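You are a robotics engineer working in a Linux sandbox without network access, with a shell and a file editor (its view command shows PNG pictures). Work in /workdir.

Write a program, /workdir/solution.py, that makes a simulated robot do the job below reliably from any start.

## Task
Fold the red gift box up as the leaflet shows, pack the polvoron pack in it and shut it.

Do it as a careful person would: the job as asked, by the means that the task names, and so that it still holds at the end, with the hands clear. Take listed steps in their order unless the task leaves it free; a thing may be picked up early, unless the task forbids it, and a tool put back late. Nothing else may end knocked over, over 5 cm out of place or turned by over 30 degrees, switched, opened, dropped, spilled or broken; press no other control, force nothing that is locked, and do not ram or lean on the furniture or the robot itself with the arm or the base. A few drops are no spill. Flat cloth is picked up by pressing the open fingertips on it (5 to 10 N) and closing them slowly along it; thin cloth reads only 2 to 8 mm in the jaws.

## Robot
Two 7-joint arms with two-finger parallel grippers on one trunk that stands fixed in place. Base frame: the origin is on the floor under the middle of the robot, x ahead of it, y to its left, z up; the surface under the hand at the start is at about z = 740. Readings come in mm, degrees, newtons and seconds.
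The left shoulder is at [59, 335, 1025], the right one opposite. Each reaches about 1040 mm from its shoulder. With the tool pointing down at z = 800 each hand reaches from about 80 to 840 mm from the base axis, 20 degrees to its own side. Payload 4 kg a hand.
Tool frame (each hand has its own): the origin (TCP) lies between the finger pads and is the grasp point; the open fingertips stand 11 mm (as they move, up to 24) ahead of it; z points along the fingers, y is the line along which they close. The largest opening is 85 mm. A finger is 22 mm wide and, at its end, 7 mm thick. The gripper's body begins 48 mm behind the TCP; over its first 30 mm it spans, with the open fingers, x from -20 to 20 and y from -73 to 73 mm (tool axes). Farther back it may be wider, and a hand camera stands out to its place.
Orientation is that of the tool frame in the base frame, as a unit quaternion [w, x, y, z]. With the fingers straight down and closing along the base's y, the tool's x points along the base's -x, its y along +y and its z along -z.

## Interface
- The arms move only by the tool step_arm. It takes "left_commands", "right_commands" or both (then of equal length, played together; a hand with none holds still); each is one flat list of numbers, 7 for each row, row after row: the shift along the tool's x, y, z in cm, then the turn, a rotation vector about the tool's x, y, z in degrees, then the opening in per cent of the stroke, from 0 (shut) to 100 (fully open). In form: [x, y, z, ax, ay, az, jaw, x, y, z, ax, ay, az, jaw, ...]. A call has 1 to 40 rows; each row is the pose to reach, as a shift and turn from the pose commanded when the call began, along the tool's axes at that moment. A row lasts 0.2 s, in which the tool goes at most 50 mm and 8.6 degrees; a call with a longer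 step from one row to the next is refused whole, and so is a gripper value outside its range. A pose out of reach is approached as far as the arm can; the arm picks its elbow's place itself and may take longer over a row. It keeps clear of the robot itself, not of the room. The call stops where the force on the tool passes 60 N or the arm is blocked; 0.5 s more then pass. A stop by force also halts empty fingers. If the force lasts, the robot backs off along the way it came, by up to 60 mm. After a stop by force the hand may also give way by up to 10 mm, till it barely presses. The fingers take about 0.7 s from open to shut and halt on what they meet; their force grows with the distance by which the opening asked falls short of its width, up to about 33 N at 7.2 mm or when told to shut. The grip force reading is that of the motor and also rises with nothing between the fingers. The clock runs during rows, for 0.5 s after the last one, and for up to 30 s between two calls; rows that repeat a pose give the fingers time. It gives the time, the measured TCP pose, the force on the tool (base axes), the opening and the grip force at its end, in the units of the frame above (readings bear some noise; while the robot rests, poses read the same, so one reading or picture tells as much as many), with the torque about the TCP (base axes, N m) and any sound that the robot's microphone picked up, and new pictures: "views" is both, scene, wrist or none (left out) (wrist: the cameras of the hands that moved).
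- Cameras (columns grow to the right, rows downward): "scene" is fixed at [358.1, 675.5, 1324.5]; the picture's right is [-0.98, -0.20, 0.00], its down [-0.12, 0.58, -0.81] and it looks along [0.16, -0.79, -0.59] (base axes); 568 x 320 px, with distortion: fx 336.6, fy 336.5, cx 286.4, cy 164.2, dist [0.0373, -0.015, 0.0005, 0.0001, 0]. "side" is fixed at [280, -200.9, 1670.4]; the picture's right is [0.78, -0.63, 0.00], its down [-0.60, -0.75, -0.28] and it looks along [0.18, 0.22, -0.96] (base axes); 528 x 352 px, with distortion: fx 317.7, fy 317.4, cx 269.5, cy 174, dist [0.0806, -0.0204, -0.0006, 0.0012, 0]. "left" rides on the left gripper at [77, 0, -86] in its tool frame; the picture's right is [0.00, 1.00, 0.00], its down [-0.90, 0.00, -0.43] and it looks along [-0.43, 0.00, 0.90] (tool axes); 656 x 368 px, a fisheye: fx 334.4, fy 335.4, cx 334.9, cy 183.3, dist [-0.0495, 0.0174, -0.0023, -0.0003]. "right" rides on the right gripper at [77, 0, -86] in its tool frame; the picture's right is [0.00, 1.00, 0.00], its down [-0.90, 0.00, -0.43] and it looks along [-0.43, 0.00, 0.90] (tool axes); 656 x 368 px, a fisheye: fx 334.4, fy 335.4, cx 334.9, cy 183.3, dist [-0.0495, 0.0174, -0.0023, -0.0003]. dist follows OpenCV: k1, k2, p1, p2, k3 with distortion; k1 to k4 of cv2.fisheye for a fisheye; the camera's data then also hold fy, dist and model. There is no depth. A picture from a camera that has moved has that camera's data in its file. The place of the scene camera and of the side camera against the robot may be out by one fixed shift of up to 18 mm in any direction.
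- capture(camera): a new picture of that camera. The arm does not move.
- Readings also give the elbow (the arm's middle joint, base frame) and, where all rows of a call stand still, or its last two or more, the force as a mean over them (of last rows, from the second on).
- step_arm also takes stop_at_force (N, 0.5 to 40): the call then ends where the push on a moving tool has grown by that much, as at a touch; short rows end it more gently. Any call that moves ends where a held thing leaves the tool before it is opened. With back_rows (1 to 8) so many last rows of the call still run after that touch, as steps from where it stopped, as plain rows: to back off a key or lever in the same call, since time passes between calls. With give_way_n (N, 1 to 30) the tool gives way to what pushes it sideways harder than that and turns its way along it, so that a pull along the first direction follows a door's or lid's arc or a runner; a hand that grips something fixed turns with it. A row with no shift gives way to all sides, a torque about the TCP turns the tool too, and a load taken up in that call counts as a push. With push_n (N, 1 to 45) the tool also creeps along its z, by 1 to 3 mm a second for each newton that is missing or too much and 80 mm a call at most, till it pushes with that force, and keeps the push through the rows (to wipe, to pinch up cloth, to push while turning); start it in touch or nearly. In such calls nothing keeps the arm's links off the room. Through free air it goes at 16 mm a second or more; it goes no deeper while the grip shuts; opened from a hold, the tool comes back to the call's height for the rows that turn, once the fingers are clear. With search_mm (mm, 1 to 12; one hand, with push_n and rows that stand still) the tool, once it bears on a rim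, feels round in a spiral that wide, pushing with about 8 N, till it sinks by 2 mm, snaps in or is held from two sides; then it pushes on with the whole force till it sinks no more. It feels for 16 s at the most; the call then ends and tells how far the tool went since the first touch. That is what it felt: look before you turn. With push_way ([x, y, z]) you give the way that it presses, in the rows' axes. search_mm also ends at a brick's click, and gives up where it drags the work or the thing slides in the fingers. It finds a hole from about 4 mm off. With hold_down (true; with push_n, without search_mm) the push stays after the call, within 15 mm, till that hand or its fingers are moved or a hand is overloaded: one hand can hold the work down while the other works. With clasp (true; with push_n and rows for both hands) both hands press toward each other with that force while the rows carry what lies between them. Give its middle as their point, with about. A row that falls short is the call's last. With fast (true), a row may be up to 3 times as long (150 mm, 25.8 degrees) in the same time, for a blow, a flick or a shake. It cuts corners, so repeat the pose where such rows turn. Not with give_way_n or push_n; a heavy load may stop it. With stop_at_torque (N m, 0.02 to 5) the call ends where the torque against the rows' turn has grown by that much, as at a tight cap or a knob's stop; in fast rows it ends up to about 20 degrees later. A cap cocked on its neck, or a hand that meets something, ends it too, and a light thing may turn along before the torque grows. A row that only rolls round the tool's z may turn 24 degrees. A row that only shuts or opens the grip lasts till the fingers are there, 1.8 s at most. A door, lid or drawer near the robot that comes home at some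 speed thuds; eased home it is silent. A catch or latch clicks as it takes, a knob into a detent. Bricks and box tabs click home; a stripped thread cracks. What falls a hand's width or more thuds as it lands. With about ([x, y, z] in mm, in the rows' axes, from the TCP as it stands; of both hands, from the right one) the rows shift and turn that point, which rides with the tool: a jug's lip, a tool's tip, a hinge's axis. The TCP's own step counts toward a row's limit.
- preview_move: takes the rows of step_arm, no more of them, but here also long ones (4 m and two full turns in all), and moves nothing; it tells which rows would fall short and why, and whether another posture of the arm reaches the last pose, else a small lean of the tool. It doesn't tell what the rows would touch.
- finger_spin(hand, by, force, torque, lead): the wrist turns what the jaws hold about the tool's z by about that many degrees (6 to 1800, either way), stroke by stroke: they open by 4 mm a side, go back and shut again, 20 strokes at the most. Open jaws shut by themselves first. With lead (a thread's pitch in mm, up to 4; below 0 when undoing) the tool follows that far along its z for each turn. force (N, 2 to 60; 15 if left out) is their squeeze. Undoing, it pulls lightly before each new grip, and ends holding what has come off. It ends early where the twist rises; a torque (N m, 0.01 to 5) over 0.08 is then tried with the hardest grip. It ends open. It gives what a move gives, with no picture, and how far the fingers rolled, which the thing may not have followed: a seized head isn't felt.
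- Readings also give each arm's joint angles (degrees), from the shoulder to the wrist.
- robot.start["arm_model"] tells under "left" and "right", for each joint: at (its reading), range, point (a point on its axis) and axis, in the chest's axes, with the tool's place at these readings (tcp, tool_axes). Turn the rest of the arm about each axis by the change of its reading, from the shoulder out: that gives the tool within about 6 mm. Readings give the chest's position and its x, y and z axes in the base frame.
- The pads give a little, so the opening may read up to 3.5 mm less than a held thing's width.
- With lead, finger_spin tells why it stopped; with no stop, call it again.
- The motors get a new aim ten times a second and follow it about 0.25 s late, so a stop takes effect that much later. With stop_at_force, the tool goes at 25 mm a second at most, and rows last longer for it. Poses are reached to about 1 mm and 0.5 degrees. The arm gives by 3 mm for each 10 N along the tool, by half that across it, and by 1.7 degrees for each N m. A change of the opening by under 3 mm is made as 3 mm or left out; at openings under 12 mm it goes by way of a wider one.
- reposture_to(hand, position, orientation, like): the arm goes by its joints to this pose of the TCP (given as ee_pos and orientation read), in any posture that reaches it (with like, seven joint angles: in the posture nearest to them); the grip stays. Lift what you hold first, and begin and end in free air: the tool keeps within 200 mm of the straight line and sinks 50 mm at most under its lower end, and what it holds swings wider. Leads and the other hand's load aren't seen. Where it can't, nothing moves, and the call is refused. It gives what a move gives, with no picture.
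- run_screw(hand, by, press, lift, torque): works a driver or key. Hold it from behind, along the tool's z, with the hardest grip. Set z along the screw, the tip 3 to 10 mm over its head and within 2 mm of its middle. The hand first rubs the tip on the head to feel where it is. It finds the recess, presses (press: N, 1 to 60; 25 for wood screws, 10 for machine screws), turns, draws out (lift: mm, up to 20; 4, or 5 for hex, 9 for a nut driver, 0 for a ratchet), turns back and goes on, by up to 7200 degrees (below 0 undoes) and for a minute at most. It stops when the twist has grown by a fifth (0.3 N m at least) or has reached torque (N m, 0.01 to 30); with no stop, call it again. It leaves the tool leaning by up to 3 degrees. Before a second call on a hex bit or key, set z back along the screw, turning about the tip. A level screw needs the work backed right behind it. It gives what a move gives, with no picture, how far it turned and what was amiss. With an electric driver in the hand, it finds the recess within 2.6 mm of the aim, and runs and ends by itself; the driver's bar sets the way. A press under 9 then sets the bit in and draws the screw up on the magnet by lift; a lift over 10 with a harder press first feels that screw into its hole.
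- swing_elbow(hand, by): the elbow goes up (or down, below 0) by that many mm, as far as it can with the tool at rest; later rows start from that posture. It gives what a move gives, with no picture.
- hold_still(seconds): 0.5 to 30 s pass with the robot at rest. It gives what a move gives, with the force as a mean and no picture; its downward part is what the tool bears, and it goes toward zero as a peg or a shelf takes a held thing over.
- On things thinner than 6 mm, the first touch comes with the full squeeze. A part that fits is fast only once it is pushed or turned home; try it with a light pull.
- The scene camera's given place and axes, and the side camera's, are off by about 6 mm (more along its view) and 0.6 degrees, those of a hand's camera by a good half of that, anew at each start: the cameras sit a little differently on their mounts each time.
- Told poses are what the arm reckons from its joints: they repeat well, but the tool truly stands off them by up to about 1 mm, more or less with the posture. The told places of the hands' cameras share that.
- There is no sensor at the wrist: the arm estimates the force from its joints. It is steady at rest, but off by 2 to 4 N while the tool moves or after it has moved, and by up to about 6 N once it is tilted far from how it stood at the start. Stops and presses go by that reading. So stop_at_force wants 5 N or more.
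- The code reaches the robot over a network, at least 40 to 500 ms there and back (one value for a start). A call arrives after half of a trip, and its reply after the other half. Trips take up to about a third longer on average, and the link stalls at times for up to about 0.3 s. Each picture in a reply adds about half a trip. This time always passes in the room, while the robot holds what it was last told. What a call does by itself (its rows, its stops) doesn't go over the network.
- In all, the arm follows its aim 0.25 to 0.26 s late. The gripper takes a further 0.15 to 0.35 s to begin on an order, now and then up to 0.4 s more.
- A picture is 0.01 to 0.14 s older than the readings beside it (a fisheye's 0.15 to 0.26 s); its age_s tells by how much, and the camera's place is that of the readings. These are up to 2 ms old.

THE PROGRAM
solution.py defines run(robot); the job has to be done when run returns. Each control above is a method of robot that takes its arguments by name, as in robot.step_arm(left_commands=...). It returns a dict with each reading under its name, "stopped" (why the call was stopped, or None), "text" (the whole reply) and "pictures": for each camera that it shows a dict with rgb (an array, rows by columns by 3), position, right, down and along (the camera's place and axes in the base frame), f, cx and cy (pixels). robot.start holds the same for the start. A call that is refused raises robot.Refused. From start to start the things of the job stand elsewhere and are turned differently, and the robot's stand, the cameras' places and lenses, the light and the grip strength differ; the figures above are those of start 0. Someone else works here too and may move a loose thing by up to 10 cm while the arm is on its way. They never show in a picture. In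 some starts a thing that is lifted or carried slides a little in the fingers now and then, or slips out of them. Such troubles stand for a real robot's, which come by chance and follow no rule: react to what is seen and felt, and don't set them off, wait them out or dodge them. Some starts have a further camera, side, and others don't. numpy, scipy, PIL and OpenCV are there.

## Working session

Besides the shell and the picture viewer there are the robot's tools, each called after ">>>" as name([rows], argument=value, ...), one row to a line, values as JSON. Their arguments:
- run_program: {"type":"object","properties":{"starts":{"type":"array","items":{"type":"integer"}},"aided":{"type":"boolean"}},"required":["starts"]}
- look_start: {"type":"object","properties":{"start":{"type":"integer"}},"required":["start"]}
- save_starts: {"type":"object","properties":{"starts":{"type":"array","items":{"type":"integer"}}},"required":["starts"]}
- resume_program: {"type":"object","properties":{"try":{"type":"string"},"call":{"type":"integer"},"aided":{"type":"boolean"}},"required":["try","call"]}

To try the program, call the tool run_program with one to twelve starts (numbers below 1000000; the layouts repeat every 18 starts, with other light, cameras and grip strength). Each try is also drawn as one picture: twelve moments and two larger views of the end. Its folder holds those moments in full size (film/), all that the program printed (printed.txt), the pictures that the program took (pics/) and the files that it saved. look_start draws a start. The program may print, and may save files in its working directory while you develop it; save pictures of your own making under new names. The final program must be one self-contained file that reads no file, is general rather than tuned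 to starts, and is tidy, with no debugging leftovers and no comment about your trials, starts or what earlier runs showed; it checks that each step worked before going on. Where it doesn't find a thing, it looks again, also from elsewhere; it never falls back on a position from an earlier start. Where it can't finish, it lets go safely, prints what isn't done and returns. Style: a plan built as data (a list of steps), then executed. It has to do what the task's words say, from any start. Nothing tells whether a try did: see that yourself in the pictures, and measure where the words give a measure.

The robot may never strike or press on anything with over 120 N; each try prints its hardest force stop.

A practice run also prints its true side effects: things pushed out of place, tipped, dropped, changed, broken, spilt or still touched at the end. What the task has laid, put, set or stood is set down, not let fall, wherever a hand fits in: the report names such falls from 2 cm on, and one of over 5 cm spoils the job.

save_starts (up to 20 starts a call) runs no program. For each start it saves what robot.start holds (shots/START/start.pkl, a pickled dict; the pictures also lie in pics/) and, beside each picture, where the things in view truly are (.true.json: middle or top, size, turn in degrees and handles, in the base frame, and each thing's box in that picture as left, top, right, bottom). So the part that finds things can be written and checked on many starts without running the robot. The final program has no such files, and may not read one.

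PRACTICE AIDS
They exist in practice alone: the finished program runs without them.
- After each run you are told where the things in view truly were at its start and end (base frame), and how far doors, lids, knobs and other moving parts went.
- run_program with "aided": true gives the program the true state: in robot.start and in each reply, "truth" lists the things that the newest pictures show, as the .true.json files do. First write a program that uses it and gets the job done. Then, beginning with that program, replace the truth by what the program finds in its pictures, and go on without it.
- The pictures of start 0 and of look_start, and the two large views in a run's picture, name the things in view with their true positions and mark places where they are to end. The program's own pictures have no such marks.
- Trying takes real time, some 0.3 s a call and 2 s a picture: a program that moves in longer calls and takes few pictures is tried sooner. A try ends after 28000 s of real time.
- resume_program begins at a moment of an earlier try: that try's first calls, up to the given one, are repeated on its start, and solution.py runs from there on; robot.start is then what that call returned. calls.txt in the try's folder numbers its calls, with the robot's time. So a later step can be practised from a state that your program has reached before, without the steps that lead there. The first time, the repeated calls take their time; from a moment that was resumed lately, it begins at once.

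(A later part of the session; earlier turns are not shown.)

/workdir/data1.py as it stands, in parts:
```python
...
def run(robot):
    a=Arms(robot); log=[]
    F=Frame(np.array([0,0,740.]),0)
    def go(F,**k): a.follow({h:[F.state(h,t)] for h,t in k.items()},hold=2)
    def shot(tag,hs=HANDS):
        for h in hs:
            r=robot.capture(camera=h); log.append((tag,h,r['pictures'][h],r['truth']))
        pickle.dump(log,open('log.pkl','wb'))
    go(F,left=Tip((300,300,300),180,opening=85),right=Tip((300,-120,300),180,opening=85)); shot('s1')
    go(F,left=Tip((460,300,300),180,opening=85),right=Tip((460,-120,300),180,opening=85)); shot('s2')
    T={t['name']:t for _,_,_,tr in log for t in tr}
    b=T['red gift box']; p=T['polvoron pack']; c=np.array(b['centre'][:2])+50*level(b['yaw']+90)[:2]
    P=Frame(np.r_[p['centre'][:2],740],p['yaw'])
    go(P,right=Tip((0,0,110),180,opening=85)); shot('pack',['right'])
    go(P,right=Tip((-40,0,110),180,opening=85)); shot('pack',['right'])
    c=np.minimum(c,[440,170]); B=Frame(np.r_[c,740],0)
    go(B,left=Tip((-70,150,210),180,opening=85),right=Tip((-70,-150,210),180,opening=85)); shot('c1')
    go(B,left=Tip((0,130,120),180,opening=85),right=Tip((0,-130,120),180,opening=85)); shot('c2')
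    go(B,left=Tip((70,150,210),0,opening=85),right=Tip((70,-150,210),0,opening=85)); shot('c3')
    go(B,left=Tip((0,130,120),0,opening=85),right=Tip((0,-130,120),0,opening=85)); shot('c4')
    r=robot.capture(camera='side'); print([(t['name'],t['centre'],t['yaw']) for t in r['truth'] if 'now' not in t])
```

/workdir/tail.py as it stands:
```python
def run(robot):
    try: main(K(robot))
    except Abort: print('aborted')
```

```bash
cd /workdir && cat kit.py && cat p.py
```

```text
import numpy as np, cv2, pickle
from scipy.spatial.transform import Rotation as Rot
np.set_printoptions(suppress=True,precision=1,linewidth=200)
def qR(q): return Rot.from_quat([q[1],q[2],q[3],q[0]]).as_matrix()
def Rz(a): return Rot.from_euler('z',a,degrees=True).as_matrix()
def sin(a): return np.sin(np.radians(a))
def cos(a): return np.cos(np.radians(a))
FLIP=np.diag([1.,-1,-1])
def tipz(w):
    y=37.0-(85.0-w)/2
    return 11.0+np.sqrt(57.4**2-y*y)-np.sqrt(57.4**2-37.0**2)
def ori(az,lx,ly): return Rot.from_rotvec([-ly,lx,0],degrees=True).as_matrix()@Rz(az)@FLIP
def unori(R):
    u=-R[:,2]; l=np.degrees(np.arccos(np.clip(u[2],-1,1))); n=np.hypot(u[0],u[1])+1e-12
    lx,ly=l*u[0]/n,l*u[1]/n
    M=Rot.from_rotvec([-ly,lx,0],degrees=True).as_matrix().T@R
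    return np.degrees(np.arctan2(M[1,0],M[0,0])),lx,ly
MID={'left':-50,'right':50}
def wrap(a,m=0): return (a-m+180)%360-180+m
SH={'left outer wall':'Lo','left wall top':'Lt','left inner wall':'Li','right outer wall':'Ro','right wall top':'Rt','right inner wall':'Ri','front wall':'F','back wall':'B','lid':'lid','tuck flap':'tk','left lid wing':'Lw','right lid wing':'Rw','left front ear':'LFe','right front ear':'RFe','left back ear':'LBe','right back ear':'RBe'}
def Q(p,az,lean=0,to=0,w=0,off=(0,0)):
    # box frame pose: point p is the fingertip point off=(tool x, tool y)
    return dict(p=p,az=az,lean=lean,to=to,w=w,off=off)
class Abort(Exception): pass
class K:
    # state vector: tip xyz (base), az, lx, ly, w
    def __init__(s,robot):
        s.r=robot; st=robot.start; s.last=st; s.S={}
        for h in MID: s.sync(h,st); 
        s.o=np.array([0,0,740.]); s.yaw=0; s.ang={}
        s.truth(st,True); s.log={}
        if RES:
            s.S={h:np.array(v) for h,v in RES['S'].items()}; s.o=np.array(RES['o']); s.yaw=RES['yaw']
    def save(s,r):
        s.log[r.get('clock',s.last['clock']+.3)]=dict(S={h:v.tolist() for h,v in s.S.items()},o=s.o.tolist(),yaw=s.yaw); pickle.dump(s.log,open('kstate.pkl','wb'))
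    @property
    def B(s): return Rz(s.yaw)
    def sync(s,h,r,w=None):
        R=qR(r[h+'_orientation']); az,lx,ly=unori(R)
        if w is None: w=min(85,max(0,r[h+'_width']))
        az=wrap(az,s.S[h][3] if h in s.S else MID[h])
        s.S[h]=np.r_[np.array(r[h+'_ee_pos'])+R[:,2]*tipz(w),az,lx,ly,w]
    def truth(s,r,show=False,upd=True):
        out=[]
        for t in r.get('truth',[]) or []:
            n=t['name']
            if n=='red gift box':
                out.append(f"box{t['centre'][0]:.0f},{t['centre'][1]:.0f},{t['yaw']:.0f}"+(f" tilt {t['tilt']}" if t['tilt'] else ''))
                if upd: s.o=np.array(t['centre'][:2]+[740.]); s.yaw=t['yaw']
            elif 'now' in t:
                k=SH[n[13:]]; s.ang[k]=t['now']
                if abs(t['now'])>0.9: out.append(f"{k}={t['now']:.0f}")
        if show: print('   T:',' '.join(sorted(set(out))))
    def state(s,h,q):
        if not isinstance(q,dict): return np.array(q,float)
        az=wrap(q['az']+s.yaw,MID[h]); to=q['to']+s.yaw; lx,ly=q['lean']*cos(to),q['lean']*sin(to)
        return np.r_[s.o+s.B@np.array(q['p'],float)-ori(az,lx,ly)@np.r_[q['off'],0],az,lx,ly,q['w']]
    @staticmethod
    def tcp(v):
        R=ori(*v[3:6]); return v[:3]-R[:,2]*tipz(v[6]),R
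    def go(s,L=None,R=None,v=35,hold=1,tag='',upd=False,va=7.5,**k):
        ways={h:[s.state(h,q) for q in (w if isinstance(w,list) else [w])] for h,w in(('left',L),('right',R)) if w is not None}
        m=max(len(w) for w in ways.values()); n=np.ones(m,int)
        for h,w in ways.items():
            w+= [w[-1]]*(m-len(w)); cur=s.S[h]
            for i,q in enumerate(w):
                d=q-cur
                n[i]=max(n[i],int(np.ceil(max(np.linalg.norm(d[:3])/v,(abs(d[3])+np.hypot(d[4],d[5]))/va,abs(d[6])/20)-1e-6)));cur=q
        rows={}
        for h,w in ways.items():
            cur=s.S[h]; rows[h]=[]
            for q,mm in zip(w,n): rows[h]+=[cur+(q-cur)*i/mm for i in range(1,mm+1)]; cur=q
            rows[h]+=[cur]*hold
        N=n.sum()+hold
        for a in range(0,N,40):
            kw=dict(k)
            if a+40<N: kw.pop('views',None)
            for h in rows:
                p0,R0=s.tcp(s.S[h]); f=[]
                for q in rows[h][a:a+40]:
                    p,R_=s.tcp(q); f+=list(R0.T@(p-p0)/10)+list(Rot.from_matrix(R0.T@R_).as_rotvec(degrees=True))+[min(100,max(0,q[6]/.85))]
                kw[h+'_commands']=[float(x) for x in f]
            r=s.r.step_arm(**kw); s.last=r
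            for h in rows:
                s.S[h]=rows[h][min(a+39,N-1)]
                short=f'{h} hand out of reach' in r['text']
                if r['stopped'] or 'push_n' in k or short: s.sync(h,r,s.S[h][6])
                if short and (tag is None or a+40<N): s.show(r,[h],'SHORT')
            s.save(r)
            if 'held thing left' in (r['stopped'] or ''):
                print('(left the tool)',r['stopped'][:200]); return s.go(L=list(ways['left'][-1:]) if 'left' in ways else None,R=list(ways['right'][-1:]) if 'right' in ways else None,v=v,hold=hold,tag=tag,va=va,**k)
            if 'out of reach' in r['text'] or (r['stopped'] and not k.get('stop_at_force')): s.show(r,ways,'ABORT '+str(tag)); raise Abort
            if r['stopped']: break
        if tag is not None or r['stopped']: s.show(r,ways,tag)
        if 'views' in k: s.truth(r,True,upd)
        return r
    def tip(s,h,r=None):
        r=r or s.last; R=qR(r[h+'_orientation'])
        return s.B.T@(np.array(r[h+'_ee_pos'])+R[:,2]*tipz(max(0,r[h+'_width']))-s.o)
    def show(s,r,hs,tag):
        snd=[l.replace('approached as far as the arm can','').replace('(1 is at the shoulder)','') for l in r['text'].split('\n') if not l.startswith(('left_','right_','chest','clock','stopped','left joints','right joints'))]
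        print(f"{tag} t{r['clock']:.1f}",' '.join(f"{h[0].upper()}{s.tip(h,r)} F{np.round(s.B.T@np.array(r.get(h+'_mean force',r[h+'_contact_force']))).astype(int)} w{r[h+'_width']:.0f} j7 {r[h+'_joint angles'][6]:.0f}" for h in hs),(r['stopped'] or '')[:70],' '.join(snd)[:170])
    def look(s,*cams,upd=False):
        for c in cams:
            r=s.r.capture(camera=c); s.truth(r,True,upd); s.save(r)
        return r
Z=np.array([0,0,1.])
def U(a): return np.array([cos(a),sin(a),0])
def G(k,h,w,**kw): return k.go(**{h[0].upper():w},**kw)
def pry(k,h,edge,d,L,az,pre=7,lk=.5,amax=50,press=-2,l0=0):
    u=U(d); e=np.array([edge[0],edge[1],0.])
    off=(11*round(cos(az-d)),0)
    P=lambda s,z,l=0: Q(e+u*s+Z*(z+22*sin(l0)*(l==0)),az,l0+l,d+180,off=off)
    G(k,h,P(-7,20),tag=None); G(k,h,[P(-7,4),P(-7,1),P(-7,press)],hold=1,tag=None)
    G(k,h,P(pre,press),v=3,tag='pre')
    def A(a): return P(L-(L-pre)*cos(a),(L-pre)*sin(a)-1.5,lk*a)
    G(k,h,[A(a) for a in range(5,amax+1,5)],v=4,tag='pry')
    G(k,h,P(-15,35,lk*amax),v=15,tag=None)
def onpanel(H,out,th,r,az,lean,w=0,gap=0):
    # shut fingertip touching the outer face of a panel at angle th, radius r; hand leans toward out
    o=U(out); d=o*cos(th)+Z*sin(th); n=-o*sin(th)+Z*cos(th)
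    R=ori(az,lean*cos(out),lean*sin(out))
    sup=7*abs(R[:,1]@n)+11*abs(R[:,0]@n)
    p=np.array(H)+d*r-n*(sup+.85+gap)
    p[2]=max(p[2],1+7*abs(R[2,1])+11*abs(R[2,0]))
    return Q(p,az,lean,out,w)
def WP(H,out,th,r,az,w,dl=0):
    o=U(out); return Q(np.array(H)+(o*cos(th)+Z*sin(th))*r,az,90-th+dl,out,w)
def lidpose(th,ph,w=0,s=80):
    p=np.array([0,51+52.2*cos(th)+s*cos(ph),.85+52.2*sin(th)+s*sin(ph)]); return Q(p,0,90-ph,90,w)
def side_of(s): return ('right','left') if s>0 else ('left','right')
def carry(k,qs,goal,yaw,v=20):
    o0,y0=k.o.copy(),k.yaw; W={h:[] for h in qs}
    for f in np.linspace(0,1,9)[1:]:
        k.o=o0+(np.r_[goal,740]-o0)*f; k.yaw=y0+(yaw-y0)*f
        for h in qs: W[h].append(k.state(h,qs[h]))
    k.go(**{h[0].upper():W[h] for h in W},v=v,va=6,tag='carry')
def drag(k,goal,yaw):
    P=lambda z,c=3:dict(left=Q([-142.5-c,62+c,z],90),right=Q([142.5+c,-62-c,z],90))
    k.go(*P(120,8).values(),tag=None);k.go(*P(8,8).values(),tag=None);k.go(*[[a,b] for a,b in zip(P(-1.2,8).values(),P(-1.2).values())],v=6,tag='grab')
    carry(k,P(-1.2),goal,yaw)
    k.go(*[[a,b] for a,b in zip(P(3,7).values(),P(100,8).values())],tag=None);k.look('side',upd=True)
def tuck(k):
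    k.go(L=Q([0,260,100],-90),R=Q([0,50,130],90,w=85),tag=None)
    k.go(R=Q([0,150,25],90,35,-90,85),tag=None)
    k.go(R=Q([0,150,-6],90,35,-90,85),v=6)
    pry(k,'left',(0,248),-90,45,-90)
    k.go(R=[Q([0,140,40],90,35,-90,85),Q([-25,-120,100],90)],tag=None)
    k.look('side',upd=True)
def front(k,top=175):
    k.go(L=[Q([0,200,100],-90,20,90,w=85),Q([-25,-5,20],-90,35,90,85)],tag=None)
    k.go(L=Q([-25,-5,-1],-90,35,90,85),v=6)
    pry(k,'right',(-25,-102),90,51,90)
    H=[-25,-51,.85]
    k.go(R=Q([-25,-120,30],0,50,-90),tag=None)
    k.go(R=[Q([-25,-115,6.5],0,50,-90),Q([-25,-99,6.5],0,50,-90)],v=10,tag='under')
    S=lambda t: onpanel(H,-90,t,42,0,np.interp(t,[60,140],[50,35]))
    k.go(R=[S(t) for t in range(20,141,10)],v=10,tag='140')
    k.go(L=[Q([-25,5,15],-90,35,90,85),Q([-25,30,15],-90,35,90,85),Q([-25,30,2],-90,35,90,85)],v=10,tag=None)
    k.go(R=[S(150),S(top)],v=6,tag='top');k.look('side')
    k.go(R=[S(t) for t in range(150,69,-10)],v=12,tag=None);k.look('side',upd=True)
def back(k,F=86):
    H=[-25,-51,.85]
    k.go(R=[Q([-25,-90,70],0,20,-90,30),WP(H,-90,F,70,0,30),WP(H,-90,F,25,0,30)],v=20,tag=None)
    k.go(R=WP(H,-90,F,25,0,0),hold=3,tag='pinch')
    w=50; lo=(0,-w/2)
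    k.go(L=[Q([0,50,40],-90,35,90,85),Q([0,200,90],-45,40,90,w),Q([0,265,30],0,55,90,w,lo)],tag=None)
    k.go(L=[Q([0,262,7],0,55,90,w,lo),Q([0,235,7],0,55,90,w,lo)],v=10,tag='under')
    k.go(L=[Q([0,232,25],0,55,90,w,lo),Q([0,222,55],0,60,90,w,lo),Q([0,171,41],0,64,90,w,lo)],v=10,tag='in')
    k.go(L=Q([0,171,42],0,64,90,0),hold=4,tag='pinch')
    LP=lambda a,b,w=0,s=75: lidpose(a,b,w,s)
    k.go(L=[LP(45,45),LP(80,65),LP(110,80),LP(125,85)],v=12,tag='125');k.look('side')
    k.go(R=WP(H,-90,F,25,0,70),hold=2,tag=None)
    k.go(R=[WP(H,-90,F,90,0,70),Q([0,-240,150],0,20,-90,30)],tag=None);k.look('side')
    k.go(L=[LP(150,95),LP(165,102),LP(180,110),LP(190,114)],v=10,tag='over');k.look('side')
    k.go(L=[LP(150,95),LP(125,82),LP(105,72),LP(86,58,0,72)],v=12);k.look('side',upd=True)
def unlid(k,goal):
    carry(k,dict(left=lidpose(86,58,0,72)),goal,-90)
    k.go(L=lidpose(86,58,30,72),hold=3,tag=None)
    k.go(L=lidpose(86,58,30,160),tag=None);k.look('side',upd=True)
    k.go(L=[Q([-60,60,260],-45),Q([-60,0,240],-90)],R=Q([230,-60,150],-90,20,0),tag=None)
def holdfloor(k,s,x=-30,z=-5):
    h=side_of(s)[1]; out=90+90*s
    G(k,h,[Q([s*x,0,130],-90,20,out),Q([s*x,0,12],-90,25,out)],tag=None); G(k,h,Q([s*x,0,z],-90,25,out),v=6,tag='hold')
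def unhold(k,s,x=-30):
    G(k,side_of(s)[1],[Q([s*x,0,100],-90,25,90+90*s),Q([-s*200,-30,150],-90,25,90+90*s)],tag=None)
def ear(k,s,f,wall=83,top=150,hgt=12):
    h=side_of(s)[0]; X=np.array([s,0,0.]); up=np.array([0,f*cos(wall),sin(wall)]); inn=np.array([0,-f*sin(wall),cos(wall)])
    H=np.array([s*88.4,f*51,.85])+up*hgt; to=90-90*s; to+=-s*12 if f>0 else 0
    def P(t,gap=0):
        lean=np.interp(t,[0,50],[53,42]) if f>0 else 42; R=ori(-90,lean*cos(to),lean*sin(to))
        d=X*cos(t)+inn*sin(t); n=-X*sin(t)+inn*cos(t); r=np.interp(t,[0,90,150],[38,31,39])
        c=H+d*r-n*(.85+gap)-R[:,1]*7*np.clip(3*R[:,1]@n,-1,1)-R[:,0]*11*np.clip(3*R[:,0]@n,-1,1)
        c[2]=max(c[2],np.interp(t,[0,50],[16,9])); return Q(c,-90,lean,to)
    a=P(-48,6); b=dict(a,p=a['p']+[s*35,f*15,0]); c=dict(a,p=a['p']+[s*70,f*15,60])
    G(k,h,[c,b,a],tag=None)
    G(k,h,[P(t) for t in range(-30,top+1,15)],v=10,tag='ear'); k.look('side')
    e=P(75); G(k,h,[P(t) for t in range(top-15,74,-15)]+[dict(e,p=e['p']+[s*40,0,10]),dict(e,p=e['p']+[s*70,0,60])],v=20,tag=None)
def unstick(k,s,y=-22):
    h,g=side_of(s); out=90-90*s
    k.go(**{g[0].upper():[Q([s*60,y,170],-90,20,out+180),Q([s*112,y,15],-90,30,out+180)],h[0].upper():Q([s*240,y,100],out+180,20,out)},tag=None)
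    G(k,g,Q([s*112,y,-9],-90,30,out+180),v=6,tag='hold')
    pry(k,h,(s*198,y),out+180,53,out+180)
    k.go(**{g[0].upper():Q([s*60,0,110],-90,25,out+180),h[0].upper():Q([s*230,-60,100],-90,30,out)},tag=None); k.look('side',upd=True)
def roll(k,s,y=0,first=True,dbg=False):
    h=side_of(s)[0]; out=90-90*s
    E=lambda a: np.array([s*cos(a),0,sin(a)])
    def A(o,ph,r,lean,w,which=1):
        n=E(o+ph+90); R=ori(-90,s*lean,0)
        p=np.array([s*90.8,y,.85])+52*E(o)+4.7*E(o+ph/2)+r*E(o+ph)-n*(.85+3.5*abs(R[:,1]@n))
        return Q(p,-90,lean,out,w,(0,which*s*(w/2+3.5)))
    O=lambda x,z,lean,w: Q([s*x,y,z],-90,lean,out,w,(0,-s*w/2))
    I=lambda x,z,lean,w: Q([s*x,y,z],-90,lean,out,w,(0,s*w/2))
    lk=lambda: dbg and k.look('side')
    if first:
        G(k,h,[O(225,40,50,30),O(210,6.5,50,30)],tag=None)
        G(k,h,O(184,6.5,50,30),v=10,tag='under')
        G(k,h,[A(8,22,27,50,30,-1),A(25,32,27,50,30,-1),A(42,42,27,45,30,-1)],v=10,tag='40')
    G(k,h,[A(25,25,30,50,30,-1),O(185,25,50,30),O(215,35,50,30),O(215,22,50,0)],v=15,tag=None);lk()
    G(k,h,[A(10,15,36,50,0),A(25,30,36,50,0),A(45,35,30,50,0),A(70,30,20,48,0),A(89,35,14,40,0)],v=10,tag='up');lk()
    G(k,h,[O(87,62,15,0),O(86,50,-5,0)],v=6,hold=2,tag='iron');lk()
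    G(k,h,[O(88,62,10,0),O(115,70,30,0),O(150,45,45,44)],v=15,tag=None);lk()
    G(k,h,[A(60,62,35,45,45),A(72,70,33,42,48),O(93,42,35,44)],v=10,tag='90');lk()
    G(k,h,[O(92.5,42,18,37),O(92.5,38,0,31)],v=10,tag='120');lk()
    G(k,h,[O(92.5,24,0,22)],v=6,tag='150');lk()
    G(k,h,[O(92.5,17,0,20),O(92.5,19,0,12)],v=6,hold=2,tag='170');lk()
    G(k,h,Q([s*88.4,y,14],-90,0,out,0),v=6,hold=3,tag='shut');lk()
    G(k,h,Q([s*88.4,y,-2],-90,0,out,0),v=6,hold=3,tag='press');lk()
    G(k,h,Q([s*88.4,y,16],-90,0,out,25),v=6,hold=3,tag='open')
    G(k,h,Q([s*88.4,y,90],-90,0,out,25),tag=None);k.look('side')

EX=np.array([1.,0,0])
def QA(p,axis,xdir,w=0,off=(0,0)):
    z=-np.array(axis)/np.linalg.norm(axis); x=np.array(xdir)-z*(z@xdir); x/=np.linalg.norm(x)
    az,lx,ly=unori(np.c_[x,np.cross(z,x),z]); return Q(p,az,np.hypot(lx,ly),np.degrees(np.arctan2(ly,lx)),w,off)
HL=np.array([0,51,53.])
def EV(a): return np.array([0,cos(a),sin(a)])
def pack(k):
    t=[t for t in k.look('side')['truth'] if t['name']=='polvoron pack'][0]
    o,y=k.o,k.yaw; k.o=np.r_[t['centre'][:2],740.]; k.yaw=t['yaw']
    k.go(R=[Q([0,0,150],180,w=80),Q([0,0,11],180,w=80)],tag='at')
    k.go(R=Q([0,0,11],180,w=49),hold=3,tag='grip'); print(k.last['right_grasp_force'])
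    k.go(R=Q([0,0,120],180,w=49),tag='up')
    k.o,k.yaw=o,y
    k.go(R=[Q([0,0,120],180,w=49),Q([0,0,30],180,w=49)],tag='over')
    k.go(R=Q([0,0,12],180,w=49),v=5,tag='down')
    k.go(R=Q([0,0,12],180,w=60),hold=3,tag='open')
    k.go(R=[Q([0,0,100],180,w=60),Q([200,0,150],180,w=60)],tag=None);k.look('side',upd=True)
def lidgrip(s,ph,w,u=0,tilt=15):
    ax=EV(ph)*cos(tilt)-s*EX*sin(tilt)
    return QA(HL+EV(ph)*82+s*22*EX+ax*u,ax,s*EX,w)
def axes(q): return ori(q['az'],q['lean']*cos(q['to']),q['lean']*sin(q['to']))
def touch(q,p,m,gap=0):
    # shut fingertip of orientation q touches point p of a face, pushing along m
    R=axes(q); return dict(q,p=p-m*(.85+gap)-R[:,1]*7*np.clip(3*R[:,1]@m,-1,1)-R[:,0]*11*np.clip(3*R[:,0]@m,-1,1))
def mv(q,*d): return dict(q,p=q['p']+np.array(d,float))
def pinchlid(k,s,ph):
    g=side_of(s)[1]
    G(k,g,[mv(lidgrip(s,ph+10,55,80),0,-20,20),lidgrip(s,ph,55,75),lidgrip(s,ph,55)],tag=None); G(k,g,lidgrip(s,ph,0),hold=3,tag='pinch')
def wing(k,s,ph,top=180,r=32,u=66):
    h,g=side_of(s); e=EV(ph); n=EV(ph+90); X=s*EX
    H=HL+X*82.4+e*u
    def P(t,gap=0):
        b=np.interp(t,[60,170],[0,25]); ax=(e*cos(45)+X*sin(45))*cos(b)+n*sin(b)
        return touch(QA(H,ax,n),H+(X*cos(t)+n*sin(t))*r,-X*sin(t)+n*cos(t),gap)
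    a=P(0,10); G(k,h,[mv(a,s*70,0,30),mv(a,s*40,0,0),a],tag=None)
    G(k,h,[P(t) for t in range(0,top+1,15)],v=10,tag='wing'); k.look('side')
    b=P(75); G(k,h,[P(t) for t in range(top-15,74,-15)]+[mv(b,s*50,0,10),mv(b,s*100,0,50)],v=20,tag=None)
def wings(k):
    pinchlid(k,1,58)
    k.go(L=[lidgrip(1,70,0),lidgrip(1,84,0)],v=12,tag='up')
    carry(k,dict(left=lidgrip(1,84,0)),(400,60),-90);k.look('side',upd=True)
    wing(k,1,84)
    k.go(L=lidgrip(1,84,40),hold=3,tag=None); a=lidgrip(1,84,40,85); k.go(L=[a,mv(a,-190,0,0)],tag=None); k.look('side',upd=True)
    pinchlid(k,-1,80)
    wing(k,-1,80)
    k.go(R=[lidgrip(-1,a,0) for a in (95,110,125,138)],v=12,tag='fold');k.look('side')
def lidstop(lam,dy=0,w=68,z=44): return Q([0,52+dy,z],0,lam,90,w,(0,-w/2))
def edgepush(p,g,s=14,b=35):
    ax=EX*sin(b)+EV(90-g)*cos(b); n=EV(180-g)
    return QA(p-ax*s+n*11,ax,n)
def tucktip(L,t): return HL+EV(L)*99.6+EV(L+t)*45
def shut(k,dbg=True):
    lk=lambda: dbg and k.look('side')
    k.go(L=[mv(lidstop(47,50),-150,0,90),mv(lidstop(47,45),0,0,25),lidstop(47,10)],tag='stop')
    k.go(R=lidgrip(-1,138,85),hold=3,tag=None)
    a=lidgrip(-1,138,85);k.go(R=dict(lidgrip(-1,125,85),p=a['p']+EV(122)*85),tag=None)
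    k.go(L=lidstop(47),v=4,tag='stop');k.look('side',upd=False)
    a=edgepush(tucktip(139,13)+EV(143)*15,30)
    k.go(R=[mv(a,0,-30,50),a],tag=None);lk()
    k.go(R=[edgepush(tucktip(139,13),30),edgepush(tucktip(140,30),29),edgepush(tucktip(141,50),25)],v=5,tag='50');lk()
    k.go(R=[edgepush(tucktip(141,70),17),edgepush(tucktip(141,90),8),edgepush(np.array([0,-42,73.]),0)],v=5,tag='110');lk()
    shut2(k)
def shut2(k,dbg=True):
    lk=lambda: dbg and k.look('side')
    k.go(L=lidstop(32),R=edgepush(np.array([0,-44.5,71.]),-6),va=3,tag='enter');lk()
    k.go(L=lidstop(26),va=3,tag='enter');lk()
    k.go(R=edgepush(np.array([0,-70,75.]),-6),tag='off');lk()
    k.go(L=lidstop(13),va=3,tag='down');lk()
    k.go(R=[Q([10,-70,100],-90,35,0),Q([10,-32,80],-90,35,0)],tag=None)
    k.go(R=Q([10,-32,54],-90,35,0),v=5,tag='press');lk()
    k.go(R=Q([40,-32,120],-90,35,0),L=[mv(lidstop(20,10),0,0,10),mv(lidstop(25,30),-50,0,100)],tag='up');lk()
    k.r.hold_still(seconds=5);lk()
```

```bash
cd /workdir && cat dry.py && cat lib.py && cat sheet.py && cat mk.sh
```

```text
# dry run of solution.py on a kinematic stand-in (catches exceptions and over-long rows)
import pickle,runpy,sys,os,io,contextlib,json,numpy as np
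from scipy.spatial.transform import Rotation as Rot
st=pickle.load(open(f'/workdir/shots/{sys.argv[1] if len(sys.argv)>1 else 1}/start.pkl','rb'))
warn={}
class F:
    Refused=Exception
    def __init__(s):
        s.start=dict(st); s.d=dict(st); s.n=0
        src=open('/workdir/solution.py').readline(); RES=eval(src[4:]) if src.startswith('RES=') else None
        if RES:
            K=runpy.run_path('/workdir/solution.py')['K']
            for h in('left','right'):
                p,R=K.tcp(np.array(RES['S'][h])); q=Rot.from_matrix(R).as_quat(); s.d[h+'_ee_pos']=list(p); s.d[h+'_orientation']=[q[3],*q[:3]]
        s.start['truth']=json.load(open(f'/workdir/shots/{sys.argv[1] if len(sys.argv)>1 else 1}/pics/000_side.true.json'))['things']
    def rep(s): s.n+=1; return {**s.d,'text':'','stopped':None,'truth':[t for t in s.start['truth'] if t['name']!='red gift box']}
    def capture(s,camera): r=s.rep(); r.pop('clock'); r['truth']=s.start['truth']; return r
    def hold_still(s,seconds): return s.rep()
    def step_arm(s,**k):
        for h in('left','right'):
            c=k.get(h+'_commands')
            if not c: continue
            c=np.array(c).reshape(-1,7); assert len(c)<=40
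            q=s.d[h+'_orientation']; R=Rot.from_quat([*q[1:],q[0]]); p=np.zeros(3); r=Rot.identity()
            for x in c:
                r2=Rot.from_rotvec(x[3:6],degrees=True); d=(r.inv()*r2).as_rotvec(degrees=True)
                assert np.linalg.norm(x[:3]-p)<=5.0001,('shift',h,x); assert np.linalg.norm(d)<=8.6 or (np.hypot(d[0],d[1])<.01 and abs(d[2])<=24),('turn',h,d)
                p=x[:3]; r=r2
                T=np.array(s.d[h+'_ee_pos'])+R.apply(p*10); z=(R*r).apply([0,0,1.]); W=T-309.5*z; S=np.array([59,335 if h=='left' else -335,1025.]); D=np.linalg.norm(W-S); u=(W-S)/D
                a=(420**2-314**2+D*D)/(2*D); up=np.array([0,0,1.])-u*u[2]; up/=np.linalg.norm(up); E=S+u*a+up*np.sqrt(max(0,420**2-a*a)); j6=np.degrees(np.arccos(np.clip((W-E)@z/314,-1,1)))
                if D<270 or D>715 or j6>112: warn[(s.n,h)]=f"call {s.n} {h} D {D:.0f} j6 {j6:.0f} W {W.round()}"
            s.d[h+'_ee_pos']=list(np.array(s.d[h+'_ee_pos'])+R.apply(p*10)); q=(R*r).as_quat(); s.d[h+'_orientation']=[q[3],*q[:3]]; s.d[h+'_width']=c[-1,6]*.85
        s.d['clock']+=.2*len(k.get('left_commands') or k['right_commands'])/7+.8
        return s.rep()
os.chdir('/tmp'); f=F(); o=io.StringIO()
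with contextlib.redirect_stdout(o): runpy.run_path('/workdir/solution.py')['run'](f)
print('dry ok',f.n,'calls',round(f.d['clock']),'s')
for w in warn.values(): print(w)
import numpy as np, cv2
from scipy.spatial.transform import Rotation as Rot, Slerp
def qR(q): return Rot.from_quat([q[1],q[2],q[3],q[0]]).as_matrix()
def Rq(R):
    q=Rot.from_matrix(R).as_quat(); return [q[3],q[0],q[1],q[2]]
import json
def loadcam(png):
    c=json.load(open(png.replace('.png','.json'))); c['rgb']=cv2.imread(png)[:,:,::-1].copy()
    for k in('position','right','down','along','dist'): c[k]=np.array(c[k],float)
    return c
def project(c,P):
    d=np.asarray(P,float)-c['position']; x=d@c['right']; y=d@c['down']; z=d@c['along']; k=c['dist']
    if c['model']=='fisheye':
        r=np.hypot(x,y)+1e-9; t=np.arctan2(r,z); t2=t*t
        s=t*(1+t2*(k[0]+t2*(k[1]+t2*(k[2]+t2*k[3]))))/r; u,v=x*s,y*s
    else:
        z=np.maximum(z,1e-3); a,b=x/z,y/z; r2=np.minimum(a*a+b*b,2.5); s=1+r2*(k[0]+r2*(k[1]+r2*k[4]))
        u=a*s+2*k[2]*a*b+k[3]*(r2+2*a*a); v=b*s+k[2]*(r2+2*b*b)+2*k[3]*a*b
    return np.stack([c['f']*u+c['cx'],c['fy']*v+c['cy']],-1)
def rectify(c,o,ex,ey,w,h):
    j,i=np.meshgrid(np.arange(w),np.arange(h))
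    P=np.array(o)+j[...,None]*np.array(ex)+i[...,None]*np.array(ey)
    uv=project(c,P).astype(np.float32)
    return cv2.remap(c['rgb'],uv[...,0],uv[...,1],cv2.INTER_CUBIC)
import sys,cv2,glob,numpy as np
# usage: sheet.py run cam i0:i1[:step] cols scale [x0,y0,x1,y1] [gamma]
run,cam,sl,cols,sc=sys.argv[1:6]
d=sorted(glob.glob(f'/workdir/runs/{run}_*'))[0] if run!='last' else sorted(glob.glob('/workdir/runs/*'),key=lambda s:int(s.split('/')[-1].split('_')[0]))[-1]
f=sorted(glob.glob(d+'/film/*.png')) if cam=='film' else sorted(x for c in cam.split(',') for x in glob.glob(d+f'/pics/*_{c}.png'))
f=f[slice(*[int(x) if x else None for x in sl.split(':')])] if ':' in sl else [f[int(i)] for i in sl.split(',')]
ims=[]
for x in f:
    im=cv2.imread(x)
    if len(sys.argv)>6 and sys.argv[6]!='-':
        a=list(map(int,sys.argv[6].split(','))); im=im[a[1]:a[3],a[0]:a[2]]
    im=cv2.resize(im,None,fx=float(sc),fy=float(sc),interpolation=cv2.INTER_CUBIC if float(sc)>1 else cv2.INTER_AREA)
    if len(sys.argv)>7: im=(255*(im/255.)**float(sys.argv[7])).astype('uint8')
    cv2.putText(im,x.split('/')[-1][:-4],(4,14),0,0.5,(255,255,0),1); ims.append(im)
H=max(i.shape[0] for i in ims);W=max(i.shape[1] for i in ims);c=int(cols)
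ims=[np.pad(i,((0,H-i.shape[0]),(0,W-i.shape[1]),(0,0))) for i in ims]
while len(ims)%c: ims.append(ims[0]*0)
cv2.imwrite('/workdir/v/a.png',np.vstack([np.hstack(ims[i:i+c]) for i in range(0,len(ims),c)]))
#!/bin/sh
# mk.sh eN.py [run clock]: build solution.py; with run+clock embeds the state for resume_program and prints the call number
cd /workdir
python3 - "$@" <<'P'
import sys,glob,pickle
a=sys.argv[1:]; res=None
if len(a)>1:
    d=glob.glob(f'runs/{a[1]}_*')[0]; t=float(a[2]); L=pickle.load(open(d+'/kstate.pkl','rb'))
    c=min(L,key=lambda x:abs(x-t)); res=L[c]
    calls=[l.split() for l in open(d+'/calls.txt')]; n=min(calls,key=lambda l:abs(float(l[1])-c)); print('resume',d[5:],n,c)
open('solution.py','w').write(f'RES={res!r}\n'+open('kit.py').read()+open('p.py').read()+open(a[0]).read()+open('tail.py').read())
P
python3 /workdir/dry.py
```

```bash
cd /workdir && sed -i "s/t\['centre'\],t\['yaw'\]) for t in r/t.get('centre'),t.get('yaw')) for t in r/" data1.py && cat src/a_motion.py data1.py > solution.py && python3 dry.py 0 && cat shots/0/pics/000_side.true.json | head -c 3000; ls shots/0/pics
```

```text
dry ok 23 calls 24 s
{"time_s": 0.0, "things": [{"name": "red gift box", "centre": [474.0, 133.0, 741.0], "size": [181.0, 102.0, 2.0], "yaw": -123.0, "tilt": 0, "foot_top_z": [740.0, 742.0], "box": [233, 113, 271, 169]}, {"name": "polvoron pack", "centre": [485.0, -272.0, 753.0], "size": [135.0, 52.0, 26.0], "yaw": -91.0, "tilt": 0, "foot_top_z": [740.0, 766.0], "box": [322, 216, 367, 265]}, {"name": "red gift box inside", "top": [477.0, 131.0, 742.0], "size": [142.0, 76.0], "yaw": -123.0}, {"name": "red gift box left outer wall", "centre": [538.0, 231.0, 741.0], "moves": "turns", "axis": [0.84, -0.55, 0.0], "pivot": [524.0, 209.0, 741.0], "now": -0.0, "shut_open":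 [90.0, 0.0], "box": [233, 99, 266, 116]}, {"name": "red gift box left wall top", "centre": [554.0, 254.0, 741.0], "moves": "turns", "axis": [0.84, -0.55, 0.0], "pivot": [553.0, 252.0, 741.0], "now": -0.0, "shut_open": [90.0, 0.0], "box": [233, 97, 263, 101]}, {"name": "red gift box left front ear", "centre": [472.0, 267.0, 741.0], "handles": [[484.0, 279.0, 741.0]], "moves": "turns", "axis": [0.84, -0.55, 0.0], "pivot": [458.0, 249.0, 741.0], "now": -0.0, "shut_open": [90.0, 0.0], "box": [218, 103, 233, 117]}, {"name": "red gift box left back ear", "centre": [598.0, 184.0, 741.0], "handles": [[604.0, 200.0, 741.0]], "moves": "turns", "axis": [0.84, -0.55, 0.0], "pivot": [587.0, 164.0, 741.0], "now": 0.0, "shut_open": [90.0, 0.0], "box": [265, 99, 282, 113]}, {"name": "red gift box front wall", "centre": [410.0, 175.0, 741.0], "moves": "turns", "axis": [0.55, 0.84, 0.0], "pivot": [432.0, 161.0, 741.0], "now": 0.0, "shut_open": [90.0, 0.0], "box": [217, 116, 238, 170]}, {"name": "red gift box left inner wall", "centre": [569.0, 277.0, 741.0], "handles": [[579.0, 292.0, 741.0]], "moves": "turns", "axis": [0.84, -0.55, 0.0], "pivot": [555.0, 256.0, 741.0], "now": -0.0, "shut_open": [90.0, 0.0], "box": [233, 83, 263, 99]}, {"name": "red gift box back wall", "centre": [539.0, 91.0, 741.0], "moves": "turns", "axis": [-0.55, -0.84, 0.0], "pivot": [517.0, 105.0, 741.0], "now": -0.0, "shut_open": [90.0, 0.0], "box": [266, 112, 288, 166]}, {"name": "red gift box left lid wing", "centre": [659.0, 133.0, 741.0], "handles": [[677.0, 141.0, 741.0]], "moves": "turns", "axis": [0.84, -0.55, 0.0], "pivot": [646.0, 118.0, 741.0], "now": 0.0, "shut_open": [90.0, 0.0], "box": [282, 99, 311, 114]}, {"name": "red gift box lid", "centre": [602.0, 49.0, 741.0], "moves": "turns", "axis": [-0.55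, -0.84, 0.0], "pivot": [560.0, 76.0, 741.0], "now": -0.0, "shut_open": [90.0, 0.0], "box": [282, 111, 320, 163]}, {"name": "red gift box right outer wall", "centre": [410.0, 35.0, 741.0], "moves": "turns", "axis": [-0.84, 0.55, 0.0], "pivot": [424.0, 57.0, 741.0], "now": -0.0, "shut_open": [90.0, 0.0], "box": [238, 166, 273, 186]}, {"name": "red gift box right front ear", "centre": [350.0, 82.0, 741.0], "handles": [[344.0, 66.0, 741.0]], "moves": "turns", "axis": [-0.84, 0.55, 0.0], "pivot": [361.0, 102.0, 741.0], "now": -0.0, "shut_open": [000_left.json
000_left.png
000_left.true.json
000_right.json
000_right.png
000_right.true.json
000_scene.json
000_scene.png
000_scene.true.json
000_side.json
000_side.png
000_side.true.json
```

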